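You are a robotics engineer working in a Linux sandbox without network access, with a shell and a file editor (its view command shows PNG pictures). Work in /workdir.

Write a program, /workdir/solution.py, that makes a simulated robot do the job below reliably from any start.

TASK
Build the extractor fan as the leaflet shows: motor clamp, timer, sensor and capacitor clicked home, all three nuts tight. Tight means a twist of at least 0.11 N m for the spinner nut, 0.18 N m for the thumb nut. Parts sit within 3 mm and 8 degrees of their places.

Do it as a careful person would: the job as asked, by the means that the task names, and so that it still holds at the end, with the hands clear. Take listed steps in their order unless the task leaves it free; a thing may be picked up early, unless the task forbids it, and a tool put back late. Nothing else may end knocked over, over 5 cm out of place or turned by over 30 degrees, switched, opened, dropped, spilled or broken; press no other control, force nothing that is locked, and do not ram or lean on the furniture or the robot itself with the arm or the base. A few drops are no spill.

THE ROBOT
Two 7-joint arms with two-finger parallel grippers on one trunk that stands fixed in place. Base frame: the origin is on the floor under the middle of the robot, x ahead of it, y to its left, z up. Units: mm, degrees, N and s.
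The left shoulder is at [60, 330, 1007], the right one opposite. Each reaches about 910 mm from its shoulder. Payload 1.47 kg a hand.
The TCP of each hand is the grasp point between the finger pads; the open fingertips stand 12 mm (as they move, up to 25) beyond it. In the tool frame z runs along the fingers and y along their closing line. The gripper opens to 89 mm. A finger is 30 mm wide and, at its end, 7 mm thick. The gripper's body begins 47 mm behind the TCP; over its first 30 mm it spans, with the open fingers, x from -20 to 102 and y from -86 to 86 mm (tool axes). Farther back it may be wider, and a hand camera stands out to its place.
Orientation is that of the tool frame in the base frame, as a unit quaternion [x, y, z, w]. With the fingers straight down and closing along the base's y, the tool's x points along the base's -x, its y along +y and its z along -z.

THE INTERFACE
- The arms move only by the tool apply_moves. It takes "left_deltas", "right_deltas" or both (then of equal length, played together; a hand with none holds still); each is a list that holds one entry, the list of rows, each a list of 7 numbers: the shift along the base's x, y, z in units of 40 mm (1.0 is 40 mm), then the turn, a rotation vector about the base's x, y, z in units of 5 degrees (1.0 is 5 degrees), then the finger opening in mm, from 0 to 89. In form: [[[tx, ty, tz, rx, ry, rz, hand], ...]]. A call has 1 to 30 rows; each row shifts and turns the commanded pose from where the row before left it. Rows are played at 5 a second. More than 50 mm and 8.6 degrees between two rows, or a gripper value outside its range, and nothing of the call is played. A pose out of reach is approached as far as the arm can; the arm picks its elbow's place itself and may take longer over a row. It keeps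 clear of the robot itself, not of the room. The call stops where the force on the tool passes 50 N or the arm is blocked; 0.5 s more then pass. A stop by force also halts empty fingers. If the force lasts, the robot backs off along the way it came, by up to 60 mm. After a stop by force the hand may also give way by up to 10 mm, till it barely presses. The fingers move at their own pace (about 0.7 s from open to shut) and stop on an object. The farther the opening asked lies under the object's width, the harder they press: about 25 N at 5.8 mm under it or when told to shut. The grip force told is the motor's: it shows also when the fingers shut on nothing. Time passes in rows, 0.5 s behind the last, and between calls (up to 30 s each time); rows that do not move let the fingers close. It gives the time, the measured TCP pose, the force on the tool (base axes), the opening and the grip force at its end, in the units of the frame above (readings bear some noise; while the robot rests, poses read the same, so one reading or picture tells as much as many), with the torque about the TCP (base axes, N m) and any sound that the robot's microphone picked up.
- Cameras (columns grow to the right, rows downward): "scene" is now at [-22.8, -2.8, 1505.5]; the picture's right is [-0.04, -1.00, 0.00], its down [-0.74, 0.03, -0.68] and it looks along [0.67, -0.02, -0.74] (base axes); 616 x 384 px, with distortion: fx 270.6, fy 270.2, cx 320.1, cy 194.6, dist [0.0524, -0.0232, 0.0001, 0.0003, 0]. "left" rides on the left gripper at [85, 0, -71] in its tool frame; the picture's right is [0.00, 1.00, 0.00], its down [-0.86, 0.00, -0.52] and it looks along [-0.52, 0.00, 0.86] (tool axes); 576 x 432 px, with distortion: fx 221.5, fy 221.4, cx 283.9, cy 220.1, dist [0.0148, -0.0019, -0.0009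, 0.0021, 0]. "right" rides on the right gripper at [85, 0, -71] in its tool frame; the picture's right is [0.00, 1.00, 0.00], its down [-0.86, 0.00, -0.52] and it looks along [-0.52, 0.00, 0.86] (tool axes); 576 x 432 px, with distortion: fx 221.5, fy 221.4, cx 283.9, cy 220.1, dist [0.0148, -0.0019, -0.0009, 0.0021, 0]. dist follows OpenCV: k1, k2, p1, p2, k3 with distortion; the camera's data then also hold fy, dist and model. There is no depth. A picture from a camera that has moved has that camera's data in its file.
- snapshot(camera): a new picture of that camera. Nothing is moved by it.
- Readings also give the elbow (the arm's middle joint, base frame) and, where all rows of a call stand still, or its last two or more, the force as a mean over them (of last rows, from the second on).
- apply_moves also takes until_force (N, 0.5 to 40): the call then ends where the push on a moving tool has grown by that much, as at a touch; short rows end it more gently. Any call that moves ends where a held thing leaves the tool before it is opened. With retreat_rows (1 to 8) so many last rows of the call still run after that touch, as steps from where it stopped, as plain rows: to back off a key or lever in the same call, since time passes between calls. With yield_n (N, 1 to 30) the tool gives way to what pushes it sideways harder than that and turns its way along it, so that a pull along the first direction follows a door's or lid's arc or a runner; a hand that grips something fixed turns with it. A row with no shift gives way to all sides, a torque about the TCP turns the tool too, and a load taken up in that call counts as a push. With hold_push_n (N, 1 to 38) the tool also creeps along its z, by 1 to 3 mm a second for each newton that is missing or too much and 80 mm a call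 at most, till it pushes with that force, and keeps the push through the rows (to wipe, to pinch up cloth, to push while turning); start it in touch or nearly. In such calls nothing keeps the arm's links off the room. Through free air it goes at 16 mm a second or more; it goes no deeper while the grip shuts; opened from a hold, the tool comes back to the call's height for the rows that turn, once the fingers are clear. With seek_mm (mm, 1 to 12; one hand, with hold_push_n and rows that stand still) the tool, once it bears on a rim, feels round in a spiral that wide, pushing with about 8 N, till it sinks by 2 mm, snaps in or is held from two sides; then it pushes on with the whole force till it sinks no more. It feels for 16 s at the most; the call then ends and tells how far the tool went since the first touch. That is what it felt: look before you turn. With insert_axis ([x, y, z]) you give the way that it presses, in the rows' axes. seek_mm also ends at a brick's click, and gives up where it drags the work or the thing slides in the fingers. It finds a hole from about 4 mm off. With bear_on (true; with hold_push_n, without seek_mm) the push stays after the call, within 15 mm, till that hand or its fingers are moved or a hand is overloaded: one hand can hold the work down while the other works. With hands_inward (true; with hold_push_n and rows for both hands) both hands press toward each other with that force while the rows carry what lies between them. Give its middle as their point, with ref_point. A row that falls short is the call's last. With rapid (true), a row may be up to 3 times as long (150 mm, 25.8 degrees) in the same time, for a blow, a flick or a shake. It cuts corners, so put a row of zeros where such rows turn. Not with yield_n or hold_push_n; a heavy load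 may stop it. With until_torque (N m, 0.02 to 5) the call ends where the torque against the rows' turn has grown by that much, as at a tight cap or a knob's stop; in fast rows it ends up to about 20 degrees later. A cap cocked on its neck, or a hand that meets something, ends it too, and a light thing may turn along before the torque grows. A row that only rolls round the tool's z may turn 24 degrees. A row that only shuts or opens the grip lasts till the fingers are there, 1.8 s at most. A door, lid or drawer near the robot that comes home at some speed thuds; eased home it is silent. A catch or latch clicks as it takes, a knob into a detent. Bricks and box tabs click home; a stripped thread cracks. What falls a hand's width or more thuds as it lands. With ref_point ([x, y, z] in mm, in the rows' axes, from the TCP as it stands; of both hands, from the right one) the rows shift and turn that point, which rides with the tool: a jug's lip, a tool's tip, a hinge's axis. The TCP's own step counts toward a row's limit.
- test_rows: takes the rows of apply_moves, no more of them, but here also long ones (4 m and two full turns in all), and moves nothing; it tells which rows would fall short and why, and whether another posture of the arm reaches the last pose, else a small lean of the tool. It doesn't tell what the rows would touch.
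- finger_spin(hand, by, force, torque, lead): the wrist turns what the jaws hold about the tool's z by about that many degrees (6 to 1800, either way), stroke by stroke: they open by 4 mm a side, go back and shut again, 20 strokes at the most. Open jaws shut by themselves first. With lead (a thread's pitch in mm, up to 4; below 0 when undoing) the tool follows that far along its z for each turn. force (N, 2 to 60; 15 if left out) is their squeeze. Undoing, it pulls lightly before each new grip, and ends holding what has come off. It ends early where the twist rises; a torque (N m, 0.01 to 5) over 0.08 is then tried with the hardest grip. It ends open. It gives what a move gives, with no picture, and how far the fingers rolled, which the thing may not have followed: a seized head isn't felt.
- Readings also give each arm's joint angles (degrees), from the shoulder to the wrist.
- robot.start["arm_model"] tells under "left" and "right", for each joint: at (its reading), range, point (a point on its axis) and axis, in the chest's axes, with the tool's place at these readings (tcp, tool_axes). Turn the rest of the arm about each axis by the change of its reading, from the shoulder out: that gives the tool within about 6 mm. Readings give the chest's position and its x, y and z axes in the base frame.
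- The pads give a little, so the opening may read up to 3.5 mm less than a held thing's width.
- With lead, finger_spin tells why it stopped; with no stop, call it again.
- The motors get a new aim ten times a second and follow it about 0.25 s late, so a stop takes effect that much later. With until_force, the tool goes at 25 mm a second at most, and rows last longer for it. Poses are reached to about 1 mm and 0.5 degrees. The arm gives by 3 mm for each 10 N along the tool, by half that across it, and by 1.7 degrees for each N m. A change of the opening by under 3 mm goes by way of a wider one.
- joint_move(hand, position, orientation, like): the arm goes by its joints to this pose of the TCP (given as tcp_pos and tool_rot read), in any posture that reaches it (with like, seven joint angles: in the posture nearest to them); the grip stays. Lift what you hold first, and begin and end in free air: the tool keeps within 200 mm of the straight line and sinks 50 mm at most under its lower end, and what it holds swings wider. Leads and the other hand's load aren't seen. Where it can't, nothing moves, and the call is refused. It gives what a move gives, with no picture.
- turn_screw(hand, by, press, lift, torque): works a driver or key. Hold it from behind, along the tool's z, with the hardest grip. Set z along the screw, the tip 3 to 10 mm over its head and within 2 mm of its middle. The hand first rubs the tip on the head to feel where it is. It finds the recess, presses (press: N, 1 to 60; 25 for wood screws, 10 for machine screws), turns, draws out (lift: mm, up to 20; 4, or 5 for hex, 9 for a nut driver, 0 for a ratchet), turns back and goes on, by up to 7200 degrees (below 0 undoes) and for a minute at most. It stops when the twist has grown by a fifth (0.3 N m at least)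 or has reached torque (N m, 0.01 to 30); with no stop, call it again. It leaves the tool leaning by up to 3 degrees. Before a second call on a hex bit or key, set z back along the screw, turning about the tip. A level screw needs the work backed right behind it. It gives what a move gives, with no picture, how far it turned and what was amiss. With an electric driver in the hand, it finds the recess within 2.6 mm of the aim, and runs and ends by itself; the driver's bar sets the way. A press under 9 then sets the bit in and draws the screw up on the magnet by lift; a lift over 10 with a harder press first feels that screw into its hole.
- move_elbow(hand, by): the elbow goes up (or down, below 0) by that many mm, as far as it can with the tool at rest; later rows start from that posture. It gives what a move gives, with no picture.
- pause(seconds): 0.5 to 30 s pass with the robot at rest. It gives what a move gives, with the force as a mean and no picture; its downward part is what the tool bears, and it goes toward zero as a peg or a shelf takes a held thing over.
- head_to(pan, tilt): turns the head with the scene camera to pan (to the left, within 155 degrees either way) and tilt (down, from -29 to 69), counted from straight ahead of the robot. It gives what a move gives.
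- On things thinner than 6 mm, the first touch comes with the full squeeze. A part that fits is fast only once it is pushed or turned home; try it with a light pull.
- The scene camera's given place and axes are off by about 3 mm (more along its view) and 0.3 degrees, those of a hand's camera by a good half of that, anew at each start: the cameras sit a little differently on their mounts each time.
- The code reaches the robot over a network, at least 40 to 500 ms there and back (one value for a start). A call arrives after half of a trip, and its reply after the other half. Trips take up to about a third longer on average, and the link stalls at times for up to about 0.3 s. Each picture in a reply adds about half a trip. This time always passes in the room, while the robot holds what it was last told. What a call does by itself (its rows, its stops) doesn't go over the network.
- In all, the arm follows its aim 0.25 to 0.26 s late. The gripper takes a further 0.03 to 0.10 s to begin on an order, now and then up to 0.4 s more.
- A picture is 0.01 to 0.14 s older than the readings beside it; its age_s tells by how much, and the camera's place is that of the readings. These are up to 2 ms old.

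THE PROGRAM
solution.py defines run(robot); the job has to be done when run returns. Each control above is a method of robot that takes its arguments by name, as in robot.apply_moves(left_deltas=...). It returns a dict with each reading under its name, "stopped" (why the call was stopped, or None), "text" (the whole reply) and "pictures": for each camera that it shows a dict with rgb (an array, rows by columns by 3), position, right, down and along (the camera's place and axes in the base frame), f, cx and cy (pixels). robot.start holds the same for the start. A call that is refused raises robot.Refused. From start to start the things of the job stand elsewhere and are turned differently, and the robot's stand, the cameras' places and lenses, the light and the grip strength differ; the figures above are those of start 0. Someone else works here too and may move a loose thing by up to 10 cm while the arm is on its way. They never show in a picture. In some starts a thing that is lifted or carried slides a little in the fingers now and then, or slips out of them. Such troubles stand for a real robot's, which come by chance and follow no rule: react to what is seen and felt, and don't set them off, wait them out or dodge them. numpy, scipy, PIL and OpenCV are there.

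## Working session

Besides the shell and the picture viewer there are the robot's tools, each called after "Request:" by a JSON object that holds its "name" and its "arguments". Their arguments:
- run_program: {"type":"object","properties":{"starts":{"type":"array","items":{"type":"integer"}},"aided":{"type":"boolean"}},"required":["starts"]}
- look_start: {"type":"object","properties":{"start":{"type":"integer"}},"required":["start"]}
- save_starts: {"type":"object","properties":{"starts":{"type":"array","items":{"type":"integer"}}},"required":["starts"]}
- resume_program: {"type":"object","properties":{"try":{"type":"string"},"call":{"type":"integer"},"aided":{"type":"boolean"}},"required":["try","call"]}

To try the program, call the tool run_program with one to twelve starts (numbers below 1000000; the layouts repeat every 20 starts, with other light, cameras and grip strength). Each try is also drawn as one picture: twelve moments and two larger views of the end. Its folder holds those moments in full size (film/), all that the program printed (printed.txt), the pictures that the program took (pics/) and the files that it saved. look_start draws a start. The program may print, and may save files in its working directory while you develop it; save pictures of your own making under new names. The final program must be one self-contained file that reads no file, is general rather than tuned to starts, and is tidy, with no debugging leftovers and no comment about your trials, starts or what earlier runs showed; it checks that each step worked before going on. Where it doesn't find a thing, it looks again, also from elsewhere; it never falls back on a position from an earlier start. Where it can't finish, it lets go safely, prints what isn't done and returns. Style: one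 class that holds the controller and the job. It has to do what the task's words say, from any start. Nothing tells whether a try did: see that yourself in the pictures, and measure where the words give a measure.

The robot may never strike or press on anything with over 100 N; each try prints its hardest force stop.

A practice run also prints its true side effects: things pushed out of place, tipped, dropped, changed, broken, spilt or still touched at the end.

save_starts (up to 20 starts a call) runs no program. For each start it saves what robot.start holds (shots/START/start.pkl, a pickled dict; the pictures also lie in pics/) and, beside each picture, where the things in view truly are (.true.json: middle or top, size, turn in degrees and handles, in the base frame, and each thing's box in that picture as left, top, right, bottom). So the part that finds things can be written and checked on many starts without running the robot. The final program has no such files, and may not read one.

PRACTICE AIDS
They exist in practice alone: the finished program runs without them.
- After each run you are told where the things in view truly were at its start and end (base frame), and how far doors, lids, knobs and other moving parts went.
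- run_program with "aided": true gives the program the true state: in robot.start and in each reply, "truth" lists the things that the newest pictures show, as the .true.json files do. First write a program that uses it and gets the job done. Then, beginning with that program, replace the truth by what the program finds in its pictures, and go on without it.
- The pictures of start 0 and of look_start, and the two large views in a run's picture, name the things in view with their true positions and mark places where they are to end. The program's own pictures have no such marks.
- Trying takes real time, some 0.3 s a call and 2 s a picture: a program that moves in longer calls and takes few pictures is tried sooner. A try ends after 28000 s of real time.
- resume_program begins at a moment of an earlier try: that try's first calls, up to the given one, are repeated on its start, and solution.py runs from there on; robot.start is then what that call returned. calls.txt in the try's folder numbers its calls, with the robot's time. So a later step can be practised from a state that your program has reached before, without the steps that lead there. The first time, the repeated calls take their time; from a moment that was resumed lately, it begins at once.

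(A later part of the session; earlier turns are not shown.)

```bash
cd /workdir/dev; cat src/3_vision.py; cat hooks.py
```

```text
# ---------------------------------------------------------------- pictures

CELL = 2.5
MAP_X, MAP_Y = np.arange(250, 1150, CELL), np.arange(-900, 900, CELL)


def camera_pose(picture):
    frame = pose(picture["position"])
    frame[:3, :3] = Rotation.from_matrix(np.c_[picture["right"], picture["down"], picture["along"]]).as_matrix()
    return frame


def pixels(view, points):
    """Where points show in a view; those far out of its field go off the picture."""
    local, lens = carried(inv(view.camera), points), view.lens
    x, y = np.moveaxis(np.clip(local[..., :2] / np.maximum(local[..., 2:], 1), -2, 2), -1, 0)
    k1, k2, p1, p2, k3 = lens["dist"]
    r = x * x + y * y
    gain = 1 + np.polyval((k3, k2, k1, 0), np.minimum(r, 3))
    return np.stack([lens["f"] * (x * gain + 2 * p1 * x * y + p2 * (r + 2 * x * x)) + lens["cx"],
                     lens["fy"] * (y * gain + 2 * p2 * x * y + p1 * (r + 2 * y * y)) + lens["cy"]], -1)


def sampled(image, spots, method=cv2.INTER_LINEAR):
    """The image at a table of pixel positions, and zero off the picture."""
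    return cv2.remap(image, spots.astype(np.float32), None, method)


def make_view(picture, camera, hands):
    """A picture ready for use; `hands` holds the pose and the blocks of each hand that may show."""
    image = cv2.GaussianBlur(picture["rgb"].astype(np.float32), (0, 0), 0.6)
    view = SimpleNamespace(lens=picture, camera=camera, eye=camera[:3, 3], image=image, map=None)
    clear = np.ones(image.shape[:2], np.uint8)
    for tool, blocks in hands:
        if norm(tool[:3, 3] - view.eye) < 130:
            clear[int(picture["cy"] + 0.7 * picture["fy"]):] = 0
        for low, high in blocks:
            points = carried(tool, np.array(list(product(*zip(low, high)))))
            if carried(inv(camera), points)[:, 2].min() > 10:
                cv2.fillConvexPoly(clear, cv2.convexHull(pixels(view, points).round().astype(np.int32)), 0)
    view.clear = cv2.erode(clear, np.ones((7, 7), np.uint8), borderValue=0)
    return view


def tints(colours, table):
    """Colours as two hues and a brightness, all zero for the table's own colour."""
    ratio = np.log((colours + 4) / (table + 4))
    tint = np.stack([3 * (ratio[..., 0] - ratio[..., 1]), 3 * (ratio[..., 2] - ratio[..., 1]), ratio.mean(-1)], -1)
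    return (tint / np.sqrt(1 + (tint * tint).sum(-1, keepdims=True) / 2)).astype(np.float32)


def map_points(height, rows=slice(None), columns=slice(None)):
    x, y = np.meshgrid(MAP_X[rows], MAP_Y[columns], indexing="ij")
    return np.stack([x, y, np.full_like(x, height)], -1)


def lay_on_table(view, height):
    """Gives the view its map: the tints that it shows on the table's plane, and where it sees it."""
    spots = pixels(view, map_points(height))
    blur = max(0.3, 0.4 * CELL * view.lens["f"] / (view.eye[2] - height))
    colours = sampled(cv2.GaussianBlur(view.image, (0, 0), blur), spots)
    view.seen = sampled(view.clear, spots, cv2.INTER_NEAREST) > 0
    hue = tints(colours, TABLE)
    greenish = view.seen & (abs(hue[..., 0] + hue[..., 1]) < 0.55) & (norm(hue, axis=2) < 0.75)
    view.map = tints(colours, np.median(colours[greenish], 0) if greenish.sum() > 200 else TABLE)
    view.bare = view.seen & (norm(view.map[..., :2], axis=2) < 0.25) & (abs(view.map[..., 2]) < 0.33)


def table_outline(views):
    """The map's cells that lie on the table top."""
    bare = np.any([view.bare for view in views], 0) & np.all([view.bare | ~view.seen for view in views], 0)
    top = cv2.morphologyEx(bare.astype(np.uint8), cv2.MORPH_OPEN, np.ones((15, 15)))
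    if not top.any():
        raise RuntimeError("the table is not in sight")
    return cv2.fillConvexPoly(top, cv2.convexHull(cv2.findNonZero(top)), 1) > 0


def shadow_window(prisms, eye, height, margin):
    """The rows and columns of the map that prisms cover for an eye."""
    points = np.vstack([corners(prism) for prism in prisms])
    share = (eye[2] - height) / np.maximum(eye[2] - points[:, 2:], 0.4 * (eye[2] - height))
    cells = (eye[:2] + (points[:, :2] - eye[:2]) * share - (MAP_X[0], MAP_Y[0])) / CELL
    low, high = (np.clip(ends, 0, (len(MAP_X), len(MAP_Y))).astype(int)
                 for ends in (cells.min(0) - margin, cells.max(0) + margin + 1))
    return slice(low[0], high[0]), slice(low[1], high[1])


def surfaces(prisms, eye, rays):
    """The colours that rays meet, and the light on them: sides get less than tops."""
    _, index, on_end = cast(prisms, eye, rays)
    colours = np.array([prism.colour for prism in prisms] + [TABLE])[index]
    return colours, np.where((index >= 0) & ~on_end, 0.7, 1)[:, None]


def drawn(prisms, eye, height, window):
    """The tints that prisms would give in a window of the map, and which cells they cover."""
    points = map_points(height, *window)
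    colours = np.multiply(*surfaces(prisms, eye, points.reshape(-1, 3) - eye)).reshape(points.shape)
    return tints(cv2.GaussianBlur(colours, (0, 0), 0.7), TABLE), (colours != TABLE).any(2)


def covered(prisms, view, height):
    """The cells of the map that prisms cover in a view, with a border."""
    cells, window = np.zeros(view.seen.shape, np.uint8), shadow_window(prisms, view.eye, height, 1)
    if cells[window].size:
        cells[window] = drawn(prisms, view.eye, height, window)[1]
    return cv2.dilate(cells, np.ones((5, 5))) > 0


def share_seen(prisms, view, usable, height):
    cells = covered(prisms, view, height)
    return (cells & usable).sum() / max(1, cells.sum())


def likeness(prisms, views, free, height, reach):
    """How like the maps the prisms look, from 0 to 1, when shifted by up to `reach` cells."""
    def slid(image, patch):
        return cv2.matchTemplate(image.astype(np.float32), patch.astype(np.float32), cv2.TM_CCORR)

    alike, total, full = np.zeros((2 * reach + 1,) * 2), 1e-6, 0
    border = 3 + int(np.ptp(corners(prisms[0]), axis=0).max() / 30)
    for view, usable in zip(views, free):
        window = rows, columns = shadow_window(prisms, view.eye, height, border + 1)
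        if not usable[window].any():
            continue
        patch, body = drawn(prisms, view.eye, height, window)
        near = cv2.dilate(body.astype(np.uint8), np.ones((2 * border + 1,) * 2))
        around = rows.start - reach, rows.stop + reach, columns.start - reach, columns.stop + reach
        seen = cut(usable, *around)
        shown, energy = cut(view.map, *around) * seen[..., None], (patch * patch).sum(2)
        weight = 1 / norm(view.eye - prisms[0].at[:3, 3])
        alike = alike + weight * 2 * slid(shown, patch)
        total = total + weight * (slid((shown * shown).sum(2), near) + slid(seen, energy))
        full = max(full, weight * 2 * energy.sum())
    return alike / np.maximum(total, 0.6 * full)


def cut(image, top, bottom, left, right):
    """A window of an image, filled with zeros where it lies beyond it."""
    window = np.zeros((bottom - top, right - left, *image.shape[2:]), image.dtype)
    inner = image[max(top, 0):bottom, max(left, 0):right]
    window[max(-top, 0):, max(-left, 0):][:inner.shape[0], :inner.shape[1]] = inner
    return window


def likely_places(kind, views, free, height, count):
    """The places where the maps have the most of a thing's main colours."""
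    wanted = tints(0.85 * np.array([prism.colour for prism in kind.prisms[:2]]), TABLE)
    alike, seen = 0, 0.3
    for view, usable in zip(views, free):
        match = 2 * view.map @ wanted.T / ((view.map ** 2).sum(2, keepdims=True) + (wanted ** 2).sum(1))
        alike, seen = alike + np.maximum(match.max(2), 0) ** 2 * usable, seen + usable
    size = min(kind.radius, 100) / CELL
    score, places = cv2.GaussianBlur(alike / seen, (0, 0), 0.6 * size), []
    for _ in range(count):
        row, column = np.unravel_index(score.argmax(), score.shape)
        places.append((MAP_X[row], MAP_Y[column], height))
        cv2.circle(score, (int(column), int(row)), int(size + 10), -1, -1)
    return places


def best_match(prisms, guesses, views, free, height, reach):
    """The best likeness, and its pose, near any of the guessed poses."""
    best = (-1, None)
    for guess in guesses:
        score = likeness(placed(prisms, guess), views, free, height, reach)
        row, column = np.unravel_index(score.argmax(), score.shape)
        if score[row, column] > best[0]:
            best = score[row, column], pose(((row - reach) * CELL, (column - reach) * CELL, 0)) @ guess
    return best


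def detect(prisms, kind, views, free, height, places):
    """The best likeness of a thing, and its pose, in any turn near any of the places."""
    step = 15 if kind.radius > 40 else 22.5
    yaws = np.arange(0, kind.period, step) - kind.period // 2 // step * step
    guesses = [pose(place, yaw) for place in places for yaw in yaws]
    score, found = best_match(prisms, guesses, views, free, height, int((30 + kind.radius / 3) / CELL))
    for spread in (step, step / 2, step / 4, step / 8):
        turns = (0,) if kind.period == ROUND else (0, -spread, spread)
        score, found = best_match(prisms, [found @ pose(yaw=yaw) for yaw in turns], views, free, height, 8)
    return score, found


def edge_normals(view, lines):
    """Where points on edges show, and the picture's directions across those edges."""
    spots = pixels(view, lines[:, :3])
    ways = pixels(view, lines[:, :3] + 0.1 * lines[:, 3:6]) - spots
    return spots, ways[:, ::-1] * (-1, 1) / (norm(ways, axis=1)[:, None] + 1e-12)


def visible_edges(view, prisms, others):
    """The points where prisms should stand out in a view, with the change of colour across them."""
    spacing = 2.5 * norm(view.eye - prisms[0].at[:3, 3]) / view.lens["f"]
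    lines = np.vstack([contour(prism, view.eye, spacing) for prism in prisms])
    lines = lines[sampled(view.clear, pixels(view, lines[None, :, :3]), cv2.INTER_NEAREST)[0] > 0]
    scene, rays = prisms + others, lines[:, :3] - view.eye
    lines = lines[cast(scene, view.eye, rays)[0] > 1 - 0.4 / norm(rays, axis=1)]
    rays = lines[:, :3] - view.eye
    aside = np.cross(rays, lines[:, 3:])
    aside *= 0.8 / view.lens["f"] * norm(rays, axis=1)[:, None] / (norm(aside, axis=1)[:, None] + 1e-12)
    ahead, behind = (surfaces(scene, view.eye, rays + way * aside) for way in (1, -1))
    change = np.multiply(*ahead) - np.multiply(*behind)
    # Creases count only on the matt white plastic; on the glossy parts highlights shift them.
    keep = (abs(change) > 10).any(1) & ((ahead[0] != behind[0]).any(1) | (ahead[0] == WHITE).all(1))
    return np.c_[lines, aside][keep], change[keep]


def edge_offsets(view, spots, normals, change, radius):
    """How far along the normals the picture's edges lie, and how strong they are."""
    steps = np.arange(-radius - 1, radius + 1.01, 0.25)
    line, aside = spots[:, None] + steps[:, None] * normals[:, None], normals[:, None, ::-1] * (1, -1)
    profile = sum(sampled(view.image, line + shift * aside, cv2.INTER_CUBIC) for shift in (-0.7, 0, 0.7)) / 3
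    slope, steps = profile[:, 4:] - profile[:, :-4], steps[2:-2]
    signed = (slope * (change / norm(change, axis=1)[:, None])[:, None]).sum(2)
    slope = np.where(abs(change.mean(1))[:, None] > 25, signed, norm(slope, axis=2))
    before, here, after = slope[:, :-2], slope[:, 1:-1], slope[:, 2:]
    merit = np.where((here >= before) & (here > after), here * np.exp(-(steps[1:-1] / radius) ** 2), 0)
    best = np.arange(len(spots)), merit.argmax(1)
    bend = np.minimum(before[best] - 2 * here[best] + after[best], -1e-6)
    offsets = steps[1:-1][best[1]] + 0.25 * np.clip(0.5 * (before[best] - after[best]) / bend, -1, 1)
    return offsets, np.where(merit[best] > 0, here[best], 0)


def align(views, edges, frame, spread, radii):
    """The motion that lays edges on those in the views, and the share of them that agree.

    edges(view, motion) gives points, directions and ways across, with the change of colour that
    way. spread tells how uncertain the shifts and turns are, in the axes of the frame.
    """
    def motion(amounts):
        return frame @ pose(amounts[:3], turn=amounts[3:]) @ inv(frame)

    spread, amounts, agreement = np.array(spread, float), np.zeros(6), 0
    for radius in radii:
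        now, rows = motion(amounts), []
        nudges = [motion(amounts + 0.01 * step) @ inv(now) for step in np.diag(spread)]
        for view in views:
            lines, change = edges(view, now)
            if len(lines):
                spots, normals = edge_normals(view, lines)
                normals *= np.sign(((pixels(view, lines[:, :3] + 0.1 * lines[:, 6:]) - spots) * normals).sum(1))[:, None]
                slopes = [((pixels(view, carried(nudge, lines[:, :3])) - spots) * normals).sum(1) / 0.01
                          for nudge in nudges]
                rows.append(np.column_stack([*slopes, *edge_offsets(view, spots, normals, change, radius)]))
        if sum(map(len, rows)) < 8:
            return now, 0
        rows = np.vstack(rows)
        slopes, offsets, strength = rows[:, :6], rows[:, 6], rows[:, 7]
        weights = trust = np.clip((strength - 2) / 8, 0, 1)
        for _ in range(6):
            step = np.linalg.solve(slopes.T @ (slopes * weights[:, None]) + np.eye(6),
                                   slopes.T @ (offsets * weights) - amounts / np.maximum(spread, 1e-9))
            misfit = offsets - slopes @ step
            weights = trust / (1 + (4 * misfit / radius) ** 2)
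        amounts += step * spread
        agreement = np.mean((abs(misfit) < 0.8) & (strength > 3))
    return motion(amounts), agreement




# ================= development only =================
import pickle, time, traceback, re
_L = open('log.txt', 'w')
_TN = {'fan housing': HOUSING, 'fan motor': 'motor', 'motor clamp': 'motor clamp', 'timer module': 'timer', 'humidity sensor': 'sensor', 'capacitor': 'capacitor', 'impeller': 'impeller', 'spinner nut': 'spinner nut', 'duct ring': 'duct ring', 'fan grille': 'grille', 'thumb nut': 'thumb nut', 'fan leaflet': LEAFLET}
_D = [0]
def _f(x):
    if isinstance(x, np.ndarray) and x.shape == (4, 4):
        z = x[:3, 2] * np.sign(x[2, 2])
        return '<%.1f %.1f %.1f y%.1f t%.1f>' % (*x[:3, 3], heading(x), np.degrees(np.arccos(min(1, z[2]))))
    if isinstance(x, Plan): return 'Plan(%s %s w%g g%s -> %s)' % (x.name, x.hand, x.pinch.width, _f(x.grasp), _f(x.goal))
    if isinstance(x, (float, np.floating)): return '%.2f' % x
    if isinstance(x, SimpleNamespace): return 'v%s' % getattr(x, 'n', '')
    if isinstance(x, Prism): return 'P'
    if isinstance(x, np.ndarray): return str(x.round(2).tolist()) if x.size < 8 else 'arr'
    if isinstance(x, (list, tuple)): return '[' + ' '.join(map(_f, x[:6])) + ']'
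    return str(x)
def log(*a): print(' ' * _D[0] + ' '.join(map(_f, a)), file=_L, flush=True)
class Proxy:
    def __init__(s, r): s.r = r; s.start = r.start; s.Refused = r.Refused; s.n = 0; s.pic = None; s.truth = None
    def __getattr__(s, k):
        def call(**kw):
            s.n += 1; R = getattr(s.r, k)(**kw)
            if k == 'snapshot': s.pic = R['pictures'][kw['camera']]; s.truth = R.get('truth'); return R
            h = kw.get('hand') or ('left' if 'left_deltas' in kw else 'right')
            x = {a: b for a, b in R.items() if not a.startswith(('left_', 'right_', 'chest', 'head', 'truth', 'text', 'pictures', 'left joints', 'right joints', 'stopped in')) and a != 't' and b is not None}
            log('.%d %s t%.0f %s n%s p%s F%s M%s o%s %s' % (s.n, k[:5], R['t'], h[0], len(kw.get(h + '_deltas', [[]])[0]), R[h + '_tcp_pos'], R[h + '_force'], R[h + '_moment'][2], R[h + '_opening'], re.sub(r'stopped in row (\d+) \(\w+ hand\): the force on the tool changed by as much[^"]*', r'TOUCH \1', str(x))[:260] if x else ''))
            return R
        return call
class Logged(FanBuilder):
    def keep(s, v, hand):
        v.n = s.robot.n; p = dict(s.robot.pic); p['rgb'] = cv2.imencode('.png', p['rgb'])[1]
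        pickle.dump(dict(pic=p, hand=hand, camera=v.camera, tool=s.tool(hand) if hand in SHOULDERS else None, opening=s.readings.get(hand + '_opening'), loose=dict(s.loose), fitted=dict(s.fitted), in_hand=s.in_hand, held=s.held and (s.held.name, s.held.grasp), truth=s.robot.truth, table=None if s.table is None else np.packbits(s.table), stack=[f.name for f in traceback.extract_stack() if f.name in _W]), open('v%03d.pkl' % v.n, 'wb'))
    def look(s, hand):
        new = hand not in s.mount; v = super().look(hand); s.keep(v, hand)
        log('look', v, hand, 'bias', s.bias[hand][0], *(('mount', s.mount[hand][:3, 3] - CAMERA_MOUNT[:3, 3]) if new and hand in s.mount else ()))
        return v
    def measure(s, views, prisms, guess, spread, others, frame=None, *a, **kw):
        r = super().measure(views, prisms, guess, spread, others, frame, *a, **kw); F = guess if frame is None else frame
        log('measure', [n for n, k in KINDS.items() if k.prisms is prisms][0], F[:3, :3].T @ (r[0] - guess)[:3, 3], F[:3, :3].T @ turn_between(guess, r[0]), r[1]); return r
    def review(s, views, focus=None):
        b = dict(s.loose); super().review(views, focus)
        for n in KINDS:
            if (n in b) != (n in s.loose) or n in b and norm((b[n] - s.loose[n])[:3, 3]) > 8: log('CHANGE', n, b.get(n), s.loose.get(n))
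        for t in s.robot.truth or ():
            n = _TN[t['name']]; c = [(norm(f[:2, 3] - t['centre'][:2]), m) for m, f in s.loose.items() if m == n or n == 'thumb nut' and n in m]
            if c and min(c)[0] > 6 and t['foot_top_z'][0] < 743 or t['tilt'] > 3 and t['foot_top_z'][0] < 743: log('TRUTH differs', n, t['centre'], t['yaw'], t['tilt'])
    def lower(s, hand, *a):
        r = super().lower(hand, *a)
        if s.in_hand is not None and HOUSING in s.loose and s.held.name in PARTS:
            e = inv(s.seat(s.held.name)) @ s.tool(hand) @ s.in_hand
            if norm(e[:2, 3]) < 20: log('LOW', s.held.name, e, r)
        return r
    def confirm(s, name, hand):
        r = super().confirm(name, hand)
        log('TRUTH', [(t['name'], t['centre'], t['yaw'], t['tilt'], t['foot_top_z']) for t in s.robot.truth or () if _TN[t['name']] in (HOUSING, name) or _TN[t['name']] == name[-9:]]); return r
_W = 'survey plan_to_seat plan_relay take set_down bring_housing_near insert click screw confirm fit hover find_level check_hold settle recover'.split()
def _wrap(k):
    f = getattr(Logged, k, None)
    if f is None: return
    def g(s, *a, **kw):
        quiet = k in ('settle', 'check_hold', 'hover', 'survey', 'recover', 'plan_to_seat')
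        if not quiet: log('>' + k, *a)
        _D[0] += 1
        try: r = f(s, *a, **kw)
        except Exception as e:
            _D[0] -= 1; log('!' + k, repr(e)); raise
        _D[0] -= 1
        if k == 'settle': log('settled', (a[1] - s.tool(a[0]) @ a[2])[:3, 3], turn_between(s.tool(a[0]) @ a[2], a[1]))
        elif r is not None and not quiet: log('<' + k, r)
        return r
    setattr(Logged, k, g)
for _k in _W: _wrap(_k)
def run(robot):
    t0 = time.time(); b = Logged(Proxy(robot))
    try: b.build()
    except Exception: traceback.print_exc(); log(traceback.format_exc())
    log('END', b.done, 'real %.0f cpu %.0f' % (time.time() - t0, time.process_time()))

class Stop(BaseException): pass
_fails = [0]
_fit = Logged.fit
def _fit2(s, name):
    try: return _fit(s, name)
    except RuntimeError:
        _fails[0] += 1
        if _fails[0] >= MAXFAIL: raise ValueError('too many failures')
        raise
Logged.fit = _fit2
MAXFAIL = 4
```

```bash
cd /workdir/dev; sed -n 1,320p src/4_builder.py
```

```text
# ---------------------------------------------------------------- the controller and the job

TABLE_HEIGHT, TRAVEL_HEIGHT = 740, 120
PARKED = {"left": tool_pose((330, 480, 1020), 90), "right": tool_pose((330, -480, 1020), -90)}
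LOOKOUTS = [(("left", 595, 260), ("right", 595, -330)), (("left", 500, 80), ("right", 520, -520)),
            (("left", 600, 450), ("right", 620, -130))]
SEAT_LEANS, TABLE_LEANS = (0, 8, 16), (0, 8, 16, 24, 32, 40, 48)
FEELING = [(0, 0), (0, 0), (1.2, 0), (-1.2, 0), (0, 1.2), (0, -1.2), (2.4, 0), (-2.4, 0)]

# One move of a thing: by which hand, held how (the tool in the thing's frame), and to which pose.
Plan = namedtuple("Plan", "name hand pinch grasp goal")


class FanBuilder:
    """Drives the robot and builds the fan. A step that goes wrong raises RuntimeError."""

    def __init__(self, robot):
        self.robot, self.readings = robot, robot.start
        self.opening = dict.fromkeys(SHOULDERS, 89)
        self.bias = {hand: (np.zeros(3), np.eye(3)) for hand in SHOULDERS}
        self.mount = {}          # each hand's camera in its tool frame
        self.level = {}          # what is to be added to the heights that this camera tells
        self.away = set(SHOULDERS)  # the hands that are not parked
        self.table = None        # the cells of the map that lie on the table
        self.loose = {}          # the poses of what stands on the table
        self.fitted = {}         # the poses in the housing of what sits in it
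        self.held = None         # the plan of what is in a hand
        self.in_hand = None      # its pose in the tool frame
        self.clicked = False
        self.done = []

    # ------------------------------------------------------------ moving

    def reading(self, hand):
        frame = pose(self.readings[hand + "_tcp_pos"])
        frame[:3, :3] = Rotation.from_quat(self.readings[hand + "_tool_rot"]).as_matrix()
        return frame

    def tool(self, hand):
        """The tool's pose in the frame in which its camera measures."""
        frame, (shift, turn) = self.reading(hand), self.bias[hand]
        frame[:3, 3] += shift
        frame[:3, :3] = turn @ frame[:3, :3]
        return frame

    def play(self, hand, poses, **options):
        """Leads the tool through the poses, and tells whether a touch stopped it."""
        poses = [self.tool(hand), *poses]
        rows = [[*map(float, (b[:3, 3] - a[:3, 3]) / 40), *map(float, turn_between(a, b) / 5), self.opening[hand]]
                for a, b in zip(poses, poses[1:])]
        for first in range(0, len(rows), 30):
            self.readings = self.robot.apply_moves(**{hand + "_deltas": [rows[first:first + 30]]}, **options)
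            self.clicked |= "snap" in str(self.readings.get("heard"))
            if self.held and self.readings[self.held.hand + "_opening"] < self.held.pinch.width * 0.85 - 2:
                name, self.held, self.in_hand = self.held.name, None, None
                raise RuntimeError(f"the {name} slipped out of the fingers")
            if any("out of reach" in key for key in self.readings):
                raise RuntimeError(f"the {hand} arm fell short")
            if self.readings["stopped"]:
                if "until_force" not in options:
                    raise RuntimeError(f"the {hand} arm was stopped: {self.readings['stopped']}")
                return True
        return False

    def line(self, hand, start, goal, step):
        """Poses from start to goal, turning the way round that the last joint allows."""
        yaws = [bearing(hand, end[:3, 3]) + roll(hand, end) for end in (start, goal)]
        joint = self.readings[hand + "_joint angles"][6] * (1 if hand == "left" else -1)
        if norm(turn_between(start, self.tool(hand))) < 5:
            yaws[0] += 360 * round((180 + joint - roll(hand, start)) / 360)
        if norm(turn_between(start, goal)) < 5:
            yaws[1] = yaws[0] + wrapped(yaws[1] - yaws[0])
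        leans = [pose(yaw=-heading(end)) @ end for end in (start, goal)]
        shift, lean = goal[:3, 3] - start[:3, 3], turn_between(*leans)
        count = int(max(norm(shift) / step, (abs(yaws[1] - yaws[0]) + norm(lean)) / 8)) + 1
        leans[0][:3, 3] = 0
        return [pose(start[:3, 3] + share * shift, yaws[0] + share * (yaws[1] - yaws[0]))
                @ pose(turn=share * lean) @ leans[0] for share in np.arange(1, count + 1) / count]

    def holds(self, hand):
        return self.held is not None and self.held.hand == hand

    def bulk(self, hand):
        """Points on a hand and its load, in the tool frame."""
        load = placed(KINDS[self.held.name].prisms, self.in_hand) if self.holds(hand) else []
        return np.vstack([hand_surface(self.opening[hand])] + [contour(prism, np.zeros(3), 15)[:, :3] for prism in load])

    def route(self, hand, start, goal, step=40):
        """A line, drawn towards the shoulder wherever it is out of reach or near the leaflet."""
        points, poses = self.bulk(hand), [start]
        leaflet = self.prisms(LEAFLET) if LEAFLET in self.loose else []
        for tool in self.line(hand, start, goal, step):
            back = pose(yaw=bearing(hand, tool[:3, 3]))[:3, 0] * -4
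            for _ in range(50):
                if stretch(hand, tool) < FULL_STRETCH and all(
                        distances(prism, carried(tool, points)).min() > 8 for prism in leaflet):
                    break
                tool = pose(back) @ tool
            jump = tool[:3, 3] - poses[-1][:3, 3]
            count = int(norm(jump) / (1.15 * step)) + 1
            poses += [pose(-jump * left / count) @ tool for left in reversed(range(count))]
        return poses[1:]

    def move(self, hand, goal, step=40, **options):
        poses = self.route(hand, self.tool(hand), goal, step)
        return self.play(hand, poses + poses[-1:], **options)

    def above(self, hand, tool):
        """The pose straight over this one in which the hand and its load pass over everything."""
        lowest = carried(tool, np.vstack([hand_surface(0), self.bulk(hand)]))[:, 2].min()
        return raised(tool, max(0, TABLE_HEIGHT + TRAVEL_HEIGHT - lowest))

    def rise(self, hand):
        tool = self.tool(hand)
        top = self.above(hand, tool)
        if top[2, 3] > tool[2, 3] + 5:
            self.move(hand, top, 25)

    def travel(self, hand, goal):
        """Takes a hand to the place over a goal, once the other hand is out of the way."""
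        for other in self.away - {hand}:
            self.park(other)
        self.away.add(hand)
        self.rise(hand)
        if not self.holds(hand):
            self.opening[hand] = 89
        self.move(hand, self.above(hand, goal))

    def park(self, hand):
        self.rise(hand)
        self.move(hand, PARKED[hand])
        self.away.discard(hand)

    def settle(self, hand, goal, point):
        """Comes down in steps that work off the arm's slack, till `point` in the tool is over the goal."""
        for step, height in enumerate((4, 2.5, 1, 0)):
            tool = self.tool(hand)
            shift = (raised(goal, height) - tool @ point)[:3, 3]
            if step and norm(shift[:2]) < 0.6:
                return
            aim = pose(shift) @ tool if step else raised(goal, height) @ inv(point)
            self.play(hand, self.line(hand, tool, aim, 15) + [aim])

    def lower(self, hand, depth, force, step=3):
        """Goes straight down, and tells whether a touch stopped the hand."""
        tool = self.tool(hand)
        return self.play(hand, self.line(hand, tool, raised(tool, -depth), step), until_force=force)

    def grip(self, hand, opening):
        self.opening[hand] = min(89, round(opening))
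        self.play(hand, [self.tool(hand)] * 2)
        return self.readings[hand + "_opening"]

    # ------------------------------------------------------------ seeing

    def prisms(self, name):
        """The prisms of a thing on the table; the housing comes with what sits in it."""
        return placed(self.model(name), self.loose[name])

    def model(self, name):
        inner = self.fitted.items() if name == HOUSING else ()
        return KINDS[name].prisms + [prism for part, seat in inner for prism in placed(PARTS[part].prisms, seat)]

    def load(self):
        if self.held is None:
            return []
        return placed(KINDS[self.held.name].prisms, self.tool(self.held.hand) @ self.in_hand)

    def surroundings(self, position, reach, without=None):
        """The prisms of the things on the table near a position."""
        return [prism for name, frame in self.loose.items()
                if name != without and norm(frame[:2, 3] - position[:2]) < reach + KINDS[name].radius
                for prism in self.prisms(name)]

    def look(self, hand):
        """A view from a hand's camera; the first one also finds that camera's true place."""
        picture = self.robot.snapshot(camera=hand)["pictures"][hand]
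        tool, reading = raised(camera_pose(picture), self.level.get(hand, 0)) @ inv(CAMERA_MOUNT), self.reading(hand)
        self.bias[hand] = tool[:3, 3] - reading[:3, 3], tool[:3, :3] @ reading[:3, :3].T
        opening = self.readings[hand + "_opening"]
        if hand not in self.mount:
            def edges(_, motion):
                lines = pad_edges(opening).reshape(-1, 3, 3) @ tool[:3, :3].T
                lines[:, 0] = carried(motion, lines[:, 0] + tool[:3, 3])
                return lines.reshape(-1, 9), np.full((len(lines), 3), 50.0)

            motion, agreement = align([make_view(picture, tool @ CAMERA_MOUNT, [])], edges, tool,
                                      (3, 3, 3, 0, 0, 0), (8, 6, 3, 2, 1.5, 1.5))
            if agreement > 0.6:
                self.mount[hand] = inv(motion @ tool) @ tool @ CAMERA_MOUNT
        return make_view(picture, tool @ self.mount.get(hand, CAMERA_MOUNT), [(tool, finger_blocks(opening))])

    def measure(self, views, prisms, guess, spread, others, frame=None, radii=(8, 5, 3, 2, 1.5)):
        """The pose near the guess at which prisms fit the views' edges, and the share that fits."""
        motion, agreement = align(views, lambda view, moved: visible_edges(view, placed(prisms, moved @ guess), others),
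                                  guess if frame is None else frame, spread, radii)
        return motion @ guess, agreement

    def refine(self, name, views, shift=4, lift=0):
        """Measures a thing on the table anew, and tells whether it is about where it was."""
        kind, guess = KINDS[name], self.loose[name]
        others = self.surroundings(guess[:3, 3], kind.radius + 60, name) + self.load()
        others += self.prisms(name)[len(kind.prisms):]
        spread = (shift, shift, lift, 0, 0, 0 if kind.period == ROUND else 60 * shift / kind.radius)
        found, agreement = self.measure(views, kind.prisms, guess, spread, others)
        if agreement > 0.4:
            self.loose[name] = found
        return agreement > 0.4

    def review(self, views, focus=None):
        """Checks that the things in sight are where they were, and seeks those that are not."""
        for view in views:
            lay_on_table(view, TABLE_HEIGHT)
        if self.table is None:
            self.table = table_outline(views)
        free = [view.seen & self.table for view in views]

        def strike_out(prisms):
            for view, usable in zip(views, free):
                usable &= ~covered(prisms, view, TABLE_HEIGHT)

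        if self.load():
            strike_out(self.load())
        names = [name for name in sorted(KINDS, key=lambda name: -KINDS[name].radius)
                 if name not in self.fitted and not (self.held and name == self.held.name)]
        for name in [name for name in names if name in self.loose]:
            if max(share_seen(self.prisms(name), *pair, TABLE_HEIGHT) for pair in zip(views, free)) > 0.6:
                score, found = best_match(self.model(name), [self.loose[name]], views, free, TABLE_HEIGHT, 4)
                if name == focus != HOUSING and score > 0.4:
                    score, found = detect(self.model(name), KINDS[name], views, free, TABLE_HEIGHT, [found[:3, 3]])
                if score < 0.55:
                    del self.loose[name]
                    continue
                if name == focus:
                    self.loose[name] = found
            strike_out(self.prisms(name))
        for name in [name for name in names if name not in self.loose]:
            kind = KINDS[name]
            places = likely_places(kind, views, free, TABLE_HEIGHT, 2 if kind.radius > 100 else 3 if kind.radius > 40 else 7)
            score, found = detect(self.model(name), kind, views, free, TABLE_HEIGHT, places)
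            if score > 0.6:
                self.loose[name] = found
                self.refine(name, views[-2:])
                strike_out(self.prisms(name))

    def survey(self, wanted):
        """Looks over the table, from more and more places, till the wanted things are found."""
        if all(name in self.loose for name in wanted):
            return
        for hand in SHOULDERS:
            if hand in self.away:
                self.park(hand)
        self.readings = self.robot.head_to(pan=0, tilt=47)
        picture = self.robot.snapshot(camera="scene")["pictures"]["scene"]
        views = [make_view(picture, camera_pose(picture),
                           [(self.tool(hand), finger_blocks(89) + BODY_BLOCKS) for hand in SHOULDERS])]
        for lookouts in LOOKOUTS:
            for hand, x, y in lookouts:
                self.travel(hand, tool_pose((x, y, TABLE_HEIGHT + 330), 180, 25))
                views.append(self.look(hand))
            self.review(views[:1] + views[-2:])
            if all(name in self.loose for name in wanted):
                return
        raise RuntimeError("not found: " + ", ".join(name for name in wanted if name not in self.loose))

    # ------------------------------------------------------------ planning

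    def strain(self, hand, tool, opening, obstacles):
        """How awkward a pose of the tool is; endless if it is out of reach or meets something."""
        reach, turn = stretch(hand, raised(tool, 35)), abs(roll(hand, tool) - 180)
        if not 230 < reach < FULL_STRETCH - 3 or turn > 145:
            return np.inf
        points = carried(tool, hand_surface(min(89, round(opening))))
        gap = 12
        for prism, low, high in obstacles:
            near = points[((points > low) & (points < high)).all(1)]
            if len(near):
                gap = min(gap, distances(prism, near).min() - (10 if high[2] > TABLE_HEIGHT + 200 else 0))
        return np.inf if gap < 2 else max(0, reach - 600) / 40 + turn / 360 + (12 - gap) ** 2 / 100

    def obstacles(self, place, name=None):
        """The prisms near a place, with boxes round them; of a thing to be held there, only the housing counts."""
        prisms = self.surroundings(place[:3, 3], 300, name) + placed(self.model(name) if name == HOUSING else [], place)
        return [(prism, corners(prism).min(0) - 25, corners(prism).max(0) + 25) for prism in prisms]

    def plan(self, name, start, goal, period, leans):
        """The easiest way to take a thing from start to goal, or to the goal turned by periods."""
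        here, there = self.obstacles(start, name), self.obstacles(goal, name)
        least, best = np.inf, None
        for lean, hand, pinch in product(leans, SHOULDERS, KINDS[name].pinches):
            if lean / 16 >= least:
                break
            grasps = {way: grasp_pose(pinch, way, lean) for way in pinch.directions}
            taking = {way: self.strain(hand, start @ grasp, pinch.width + 18, here) for way, grasp in grasps.items()}
            if min(taking.values()) >= least:
                continue
            giving = {way: self.strain(hand, goal @ grasp, pinch.width + 10, there) for way, grasp in grasps.items()}
            for first, last in product(grasps, grasps):
                cost = lean / 16 + taking[first] + giving[last]
                if (last - first) % period == 0 and cost < least:
                    least, best = cost, Plan(name, hand, pinch, grasps[first], goal @ pose(yaw=last - first))
        return best

    def seat(self, name):
        return self.loose[HOUSING] @ pose(PARTS[name].seat)

    def plan_to_seat(self, name, start):
        return self.plan(name, start, self.seat(name), PARTS[name].period, SEAT_LEANS)

    def free_spots(self, name, start, keep_clear=()):
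        """Empty places on the table for a part, the handiest for both its next moves first."""
        radius = PARTS[name].radius
        margin = cv2.distanceTransform(np.pad(self.table, 1).astype(np.uint8), cv2.DIST_L2, 3)[1:-1, 1:-1] * CELL
        spots = map_points(TABLE_HEIGHT)[::8, ::8][margin[::8, ::8] > radius + 35]
        things = [prism for other in self.loose if other != name for prism in self.prisms(other)]
        gap = np.min([distances(prism, spots + (0, 0, 3)) for prism in things + list(keep_clear)], 0) - radius
        cost = np.maximum(0, 60 - gap) / 20 + norm(spots - start[:3, 3], axis=1) / 400
        for end in (start, self.seat(name)):
            shoulder = min(SHOULDERS.values(), key=lambda shoulder: norm(shoulder - end[:3, 3]))
            cost += np.maximum(0, norm((spots - shoulder)[:, :2], axis=1) - 650) / 40
```

```bash
cd /workdir/dev; sed -n 320,622p src/4_builder.py
```

```text
            cost += np.maximum(0, norm((spots - shoulder)[:, :2], axis=1) - 650) / 40
        cost[gap < 12] = np.inf
        while np.isfinite(cost.min()):
            spot = spots[cost.argmin()]
            cost[norm(spots - spot, axis=1) < 45] = np.inf
            yield pose(spot)

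    def plan_relay(self, name, keep_clear=(), onward=True):
        """A move to an empty place, from which the part can go on to its seat."""
        start = self.loose[name]
        for _, spot in zip(range(12), self.free_spots(name, start, keep_clear)):
            plan = self.plan(name, start, spot, ROUND, TABLE_LEANS)
            if plan and (not onward or self.plan_to_seat(name, plan.goal)):
                return plan
        return None

    def in_reach(self, housing):
        """Whether a hand can stand upright over every seat that is still to be worked on."""
        tools = [housing @ tool_pose(np.add(kind.seat, (0, 0, kind.pinches[0].height + 60)), 0)
                 for name, kind in PARTS.items() if name not in self.done]
        return all(min(stretch(hand, tool) for hand in SHOULDERS) < FULL_STRETCH - 8 for tool in tools)

    def in_the_way(self, sweep):
        return [name for name, frame in self.loose.items() if name in PARTS and min(
            distances(prism, raised(frame, 3)[None, :3, 3])[0] for prism in sweep) < PARTS[name].radius + 8]

    def plan_slide(self):
        """The shortest slide that brings the housing within reach, and the floor that it sweeps."""
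        start, least, best = self.loose[HOUSING], np.inf, None
        floor = [Prism(WHITE, box(216, 148), 0, 12)]
        for shift in sorted(product(range(-160, 161, 8), repeat=2), key=norm):
            if norm(shift) >= least:
                break
            goal = pose((*shift, 0)) @ start
            if self.in_reach(pose((*np.multiply(shift, 1 - 6 / max(6, norm(shift))), 0)) @ start) and self.in_reach(goal):
                sweep = [prism for share in np.linspace(0, 1, 5)
                         for prism in placed(floor, pose((*np.multiply(shift, share), 0)) @ start)]
                cost = norm(shift) + 50 * len(self.in_the_way(sweep))
                if cost < least:
                    least, best = cost, (goal, sweep)
        if best is None:
            raise RuntimeError("the housing cannot be brought within reach")
        return best

    # ------------------------------------------------------------ handling

    def hover(self, hand, place, point, lift=0):
        """Brings `point` in the tool over a place in the housing, measures the housing, and gives the view."""
        for _ in range(4):
            self.survey([HOUSING])
            goal = self.loose[HOUSING] @ place
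            self.travel(hand, goal @ inv(point))
            view = self.look(hand)
            self.review([view], HOUSING)
            if HOUSING in self.loose and not self.refine(HOUSING, [view], lift=lift):
                del self.loose[HOUSING]
            if HOUSING in self.loose and norm((self.loose[HOUSING] @ place - goal)[:2, 3]) < 8:
                return view
            if HOUSING in self.loose:
                self.loose[HOUSING] = upright(self.loose[HOUSING], TABLE_HEIGHT)
        raise RuntimeError("the housing could not be measured")

    def find_level(self, hand):
        """Learns from the size at which the housing shows how high a hand's camera truly is."""
        housing = self.loose[HOUSING]
        self.hover(hand, pose(yaw=bearing(hand, housing[:3, 3]) + 180 - heading(housing)), FINGERS_DOWN, 3)
        self.level[hand] = TABLE_HEIGHT - self.loose[HOUSING][2, 3]
        self.loose[HOUSING] = upright(self.loose[HOUSING], TABLE_HEIGHT)

    def take(self, plan):
        """Closes the fingers on a thing on the table, and measures how it sits in them."""
        name, hand, kind = plan.name, plan.hand, KINDS[plan.name]
        before = self.loose[name]
        if hand not in self.level:
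            self.find_level(hand)
        self.travel(hand, before @ plan.grasp)
        view = self.look(hand)
        self.review([view], name)
        if name not in self.loose or norm((self.loose[name] - before)[:2, 3]) > 20:
            raise RuntimeError(f"the {name} is not where it was")
        if not self.refine(name, [view]):
            del self.loose[name]
            raise RuntimeError(f"the {name} could not be measured")
        turn = wrapped(heading(self.loose[name]) - heading(before), kind.period) * (kind.period != ROUND)
        self.loose[name] = pose(self.loose[name][:3, 3], heading(before) + turn)
        goal = self.loose[name] @ plan.grasp
        if np.isinf(self.strain(hand, goal, plan.pinch.width + 14, self.obstacles(self.loose[name], name))):
            raise RuntimeError(f"the {name} has to be taken another way")
        self.opening[hand] = min(89, round(plan.pinch.width + 18))
        clear = max(corners(prism)[:, 2].max() for prism in kind.prisms) - plan.pinch.height + 12
        self.move(hand, raised(goal, clear), 25)
        self.move(hand, goal, 5, until_force=5)
        if self.tool(hand)[2, 3] > goal[2, 3] + 3:
            raise RuntimeError(f"the fingers met something over the {name}")
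        if abs(self.grip(hand, 0) - plan.pinch.width) > 3:
            self.grip(hand, plan.pinch.width + 18)
            raise RuntimeError(f"the fingers did not close on the {name}")
        view, tool = self.look(hand), self.tool(hand)
        guess, frame = self.loose.pop(name), upright(tool, TABLE_HEIGHT)
        centred = upright(tool @ inv(plan.grasp), TABLE_HEIGHT)
        guess = pose(frame[:3, 1] * (frame[:3, 1] @ (centred - guess)[:3, 3])) @ guess
        if plan.pinch.directions != ANY:
            guess = pose(guess[:3, 3], heading(centred))
        spin = 3 if plan.pinch.directions == ANY and kind.period != ROUND else 0
        found, _ = self.measure([view], kind.prisms, guess, (1.5, 0.15, 0, 0, 0, spin),
                                self.surroundings(guess[:3, 3], 100), pose(guess[:3, 3], heading(tool)), (3, 2, 1.5))
        self.held, self.in_hand = plan, inv(tool) @ found

    def check_hold(self, view):
        """Measures how far the load has slid along the fingers."""
        tool = self.tool(self.held.hand)
        found, agreement = self.measure([view], KINDS[self.held.name].prisms, tool @ self.in_hand, (0, 0, 3, 0, 0, 0),
                                        self.surroundings(tool[:3, 3], 200), radii=(12, 8, 5, 3, 2, 1.5))
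        if agreement > 0.3 and norm((found - tool @ self.in_hand)[:3, 3]) > 1.2:
            self.in_hand = inv(tool) @ found

    def let_go(self, hand):
        """Opens the fingers a little, and tells the pose that the load had."""
        plan, frame = self.held, self.tool(hand) @ self.in_hand
        self.held = self.in_hand = None
        self.grip(hand, plan.pinch.width + 10)
        return frame

    def set_down(self, goal):
        """Stands the load on an empty place of the table."""
        name, hand = self.held.name, self.held.hand
        self.travel(hand, goal @ inv(self.in_hand))
        view = self.look(hand)
        self.review([view])
        self.check_hold(view)
        if min(distances(prism, raised(goal, 3)[None, :3, 3])[0]
               for prism in self.surroundings(goal[:3, 3], 1000)) < PARTS[name].radius + 5:
            raise RuntimeError(f"the place for the {name} is no longer empty")
        self.move(hand, raised(goal, 25) @ inv(self.in_hand), 25)
        if not self.lower(hand, 32, 3):
            raise RuntimeError(f"the {name} did not meet the table")
        self.loose[name] = upright(self.let_go(hand), TABLE_HEIGHT)
        self.rise(hand)

    def relay(self, plan):
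        self.take(plan)
        self.set_down(plan.goal)

    def bring_housing_near(self):
        """Slides the housing by a post till its seats are within reach."""
        goal, sweep = self.plan_slide()
        for name in self.in_the_way(sweep):
            plan = self.plan_relay(name, sweep, False)
            if plan is None:
                raise RuntimeError(f"the {name} cannot be moved out of the housing's way")
            self.relay(plan)
        plan = self.plan(HOUSING, self.loose[HOUSING], goal, 360, TABLE_LEANS)
        if plan is None:
            raise RuntimeError("the housing cannot be taken hold of")
        self.take(plan)
        tool = self.tool(plan.hand)
        shift = (goal - tool @ self.in_hand)[:2, 3]
        self.play(plan.hand, self.line(plan.hand, tool, pose((*shift, 0)) @ tool, 4), until_force=15)
        self.loose[HOUSING] = upright(self.let_go(plan.hand), TABLE_HEIGHT)
        self.hover(plan.hand, inv(self.loose[HOUSING]) @ self.tool(plan.hand), np.eye(4))

    def insert(self, plan):
        """Lowers the load into its seat, feeling round if it lands on the rim, and lets it go."""
        name, hand, kind = plan.name, plan.hand, PARTS[plan.name]
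        seat = pose(kind.seat, kind.period * round(heading(inv(self.loose[HOUSING]) @ plan.goal) / kind.period))

        def goal(height):
            return raised(self.loose[HOUSING] @ seat, height)

        def height():
            return (self.tool(hand) @ self.in_hand - goal(0))[2, 3]

        def home():
            return self.clicked if kind.clicks else height() < kind.thread + 1.5

        self.check_hold(self.hover(hand, seat, self.in_hand))
        if np.isinf(self.strain(hand, goal(0) @ inv(self.in_hand), plan.pinch.width + 6, self.obstacles(goal(0)))):
            raise RuntimeError(f"the {name} has to be put in another way")
        self.move(hand, self.above(hand, goal(0) @ inv(self.in_hand)))
        self.move(hand, goal(kind.entry + 10) @ inv(self.in_hand), 5, until_force=4)
        self.clicked = False
        for x, y in FEELING:
            view = self.look(hand)
            self.refine(HOUSING, [view], 2)
            self.check_hold(view)
            offset = pose(pose(yaw=heading(self.tool(hand)))[:3, :3] @ (x, y, 0))
            self.settle(hand, offset @ goal(max(kind.entry + 2.5, height() - 8)), self.in_hand)
            self.lower(hand, height() - kind.thread + 3, 3.5, 2)
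            for force in (8, 14, 22) if kind.clicks else (6, 10):
                if not home() and height() < kind.entry - 1.5:
                    self.lower(hand, height() - kind.thread + 1 + 0.4 * force, force, 1.5)
            if home():
                self.let_go(hand)
                self.fitted[name] = raised(seat, kind.thread)
                return
            self.move(hand, raised(self.tool(hand), max(5, kind.entry + 9 - height())), 5)
        raise RuntimeError(f"the {name} does not go into its seat")

    def screw(self, name):
        """Turns a nut down its thread till it is tight."""
        kind, seat = PARTS[name], self.seat(name)
        hand = min(SHOULDERS, key=lambda hand: stretch(hand, seat @ grasp_pose(kind.pinches[0], 0, 0)))
        grasp = grasp_pose(kind.pinches[0], bearing(hand, seat[:3, 3]) + 180 - heading(seat), 0)

        def goal(height):
            return raised(self.seat(name), height) @ grasp

        if hand not in self.level:
            self.find_level(hand)
        self.hover(hand, pose(kind.seat), inv(grasp))
        height = self.fitted[name][2, 3] - kind.seat[2]
        self.opening[hand] = round(kind.pinches[0].width + 14)
        self.move(hand, goal(height + 22), 15)
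        self.refine(HOUSING, [self.look(hand)], 2)
        self.move(hand, goal(height + 9), 5, until_force=5)
        self.settle(hand, goal(height + 2), np.eye(4))
        self.lower(hand, self.tool(hand)[2, 3] - goal(height)[2, 3], 5)
        for _ in range(6):
            self.readings = self.robot.finger_spin(hand=hand, by=1000, force=15, torque=kind.torque, lead=1.0)
            height = max(0, self.tool(hand)[2, 3] - goal(0)[2, 3])
            self.fitted[name] = pose(np.add(kind.seat, (0, 0, height)))
            if self.readings["stopped"]:
                break
            self.move(hand, goal(height), 5)
        if "torque asked for" not in str(self.readings["stopped"]) or height > 2.5:
            raise RuntimeError(f"the {name} did not come tight")
        self.fitted[name] = pose(kind.seat)

    def confirm(self, name, hand):
        """Looks from above whether a part sits in its seat."""
        view, kind = self.hover(hand, inv(self.loose[HOUSING]) @ self.tool(hand), np.eye(4)), PARTS[name]
        guess = self.loose[HOUSING] @ self.fitted.pop(name)
        found, agreement = self.measure([view], kind.prisms, guess, (1, 1, 0.5, 0, 0, 3 * (kind.period != ROUND)),
                                        self.surroundings(guess[:3, 3], 100))
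        self.fitted[name] = inv(self.loose[HOUSING]) @ guess
        return inv(guess) @ found, agreement

    # ------------------------------------------------------------ the job

    def fit(self, name):
        """Does one step of the leaflet."""
        self.survey([LEAFLET, HOUSING] + [name] * (name not in self.fitted))
        if not self.in_reach(self.loose[HOUSING]):
            self.bring_housing_near()
        if name not in self.fitted:
            plan = self.plan_to_seat(name, self.loose[name])
            if plan is None:
                plan = self.plan_relay(name)
                if plan is None:
                    raise RuntimeError(f"no way was found to take the {name} to its seat")
                self.relay(plan)
                plan = self.plan_to_seat(name, self.loose[name])
                if plan is None:
                    raise RuntimeError(f"the {name} has to be moved once more")
            self.take(plan)
            self.insert(plan)
            self.confirm(name, plan.hand)
        if PARTS[name].torque:
            self.screw(name)

    def recover(self):
        """Frees the hands after a mishap: a load is stood on an empty place."""
        if self.held:
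            name, hand = self.held.name, self.held.hand
            if name == HOUSING:
                self.loose[name] = upright(self.let_go(hand), TABLE_HEIGHT)
            else:
                self.rise(hand)
                self.survey([HOUSING])
                start = upright(self.tool(hand) @ self.in_hand, TABLE_HEIGHT)
                for spot in self.free_spots(name, start):
                    goal = spot @ pose(yaw=heading(start))
                    if np.isfinite(self.strain(hand, goal @ inv(self.in_hand), self.held.pinch.width + 10, self.obstacles(goal))):
                        self.set_down(goal)
                        break
        for hand in self.away:
            self.rise(hand)

    def build(self):
        try:
            self.survey([LEAFLET, HOUSING])
            for name in PARTS:
                for attempt in range(6):
                    try:
                        self.recover()
                        self.fit(name)
                        self.done.append(name)
                        break
                    except (RuntimeError, self.robot.Refused) as mishap:
                        print(f"{name}: {mishap}")
                else:
                    break
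            self.recover()
            for hand in list(self.away):
                self.park(hand)
        except (RuntimeError, self.robot.Refused) as mishap:
            print(mishap)
        left = [name for name in PARTS if name not in self.done]
        print("Not done: " + ", ".join(left) if left else "The fan is built.")


def run(robot):
    FanBuilder(robot).build()
```

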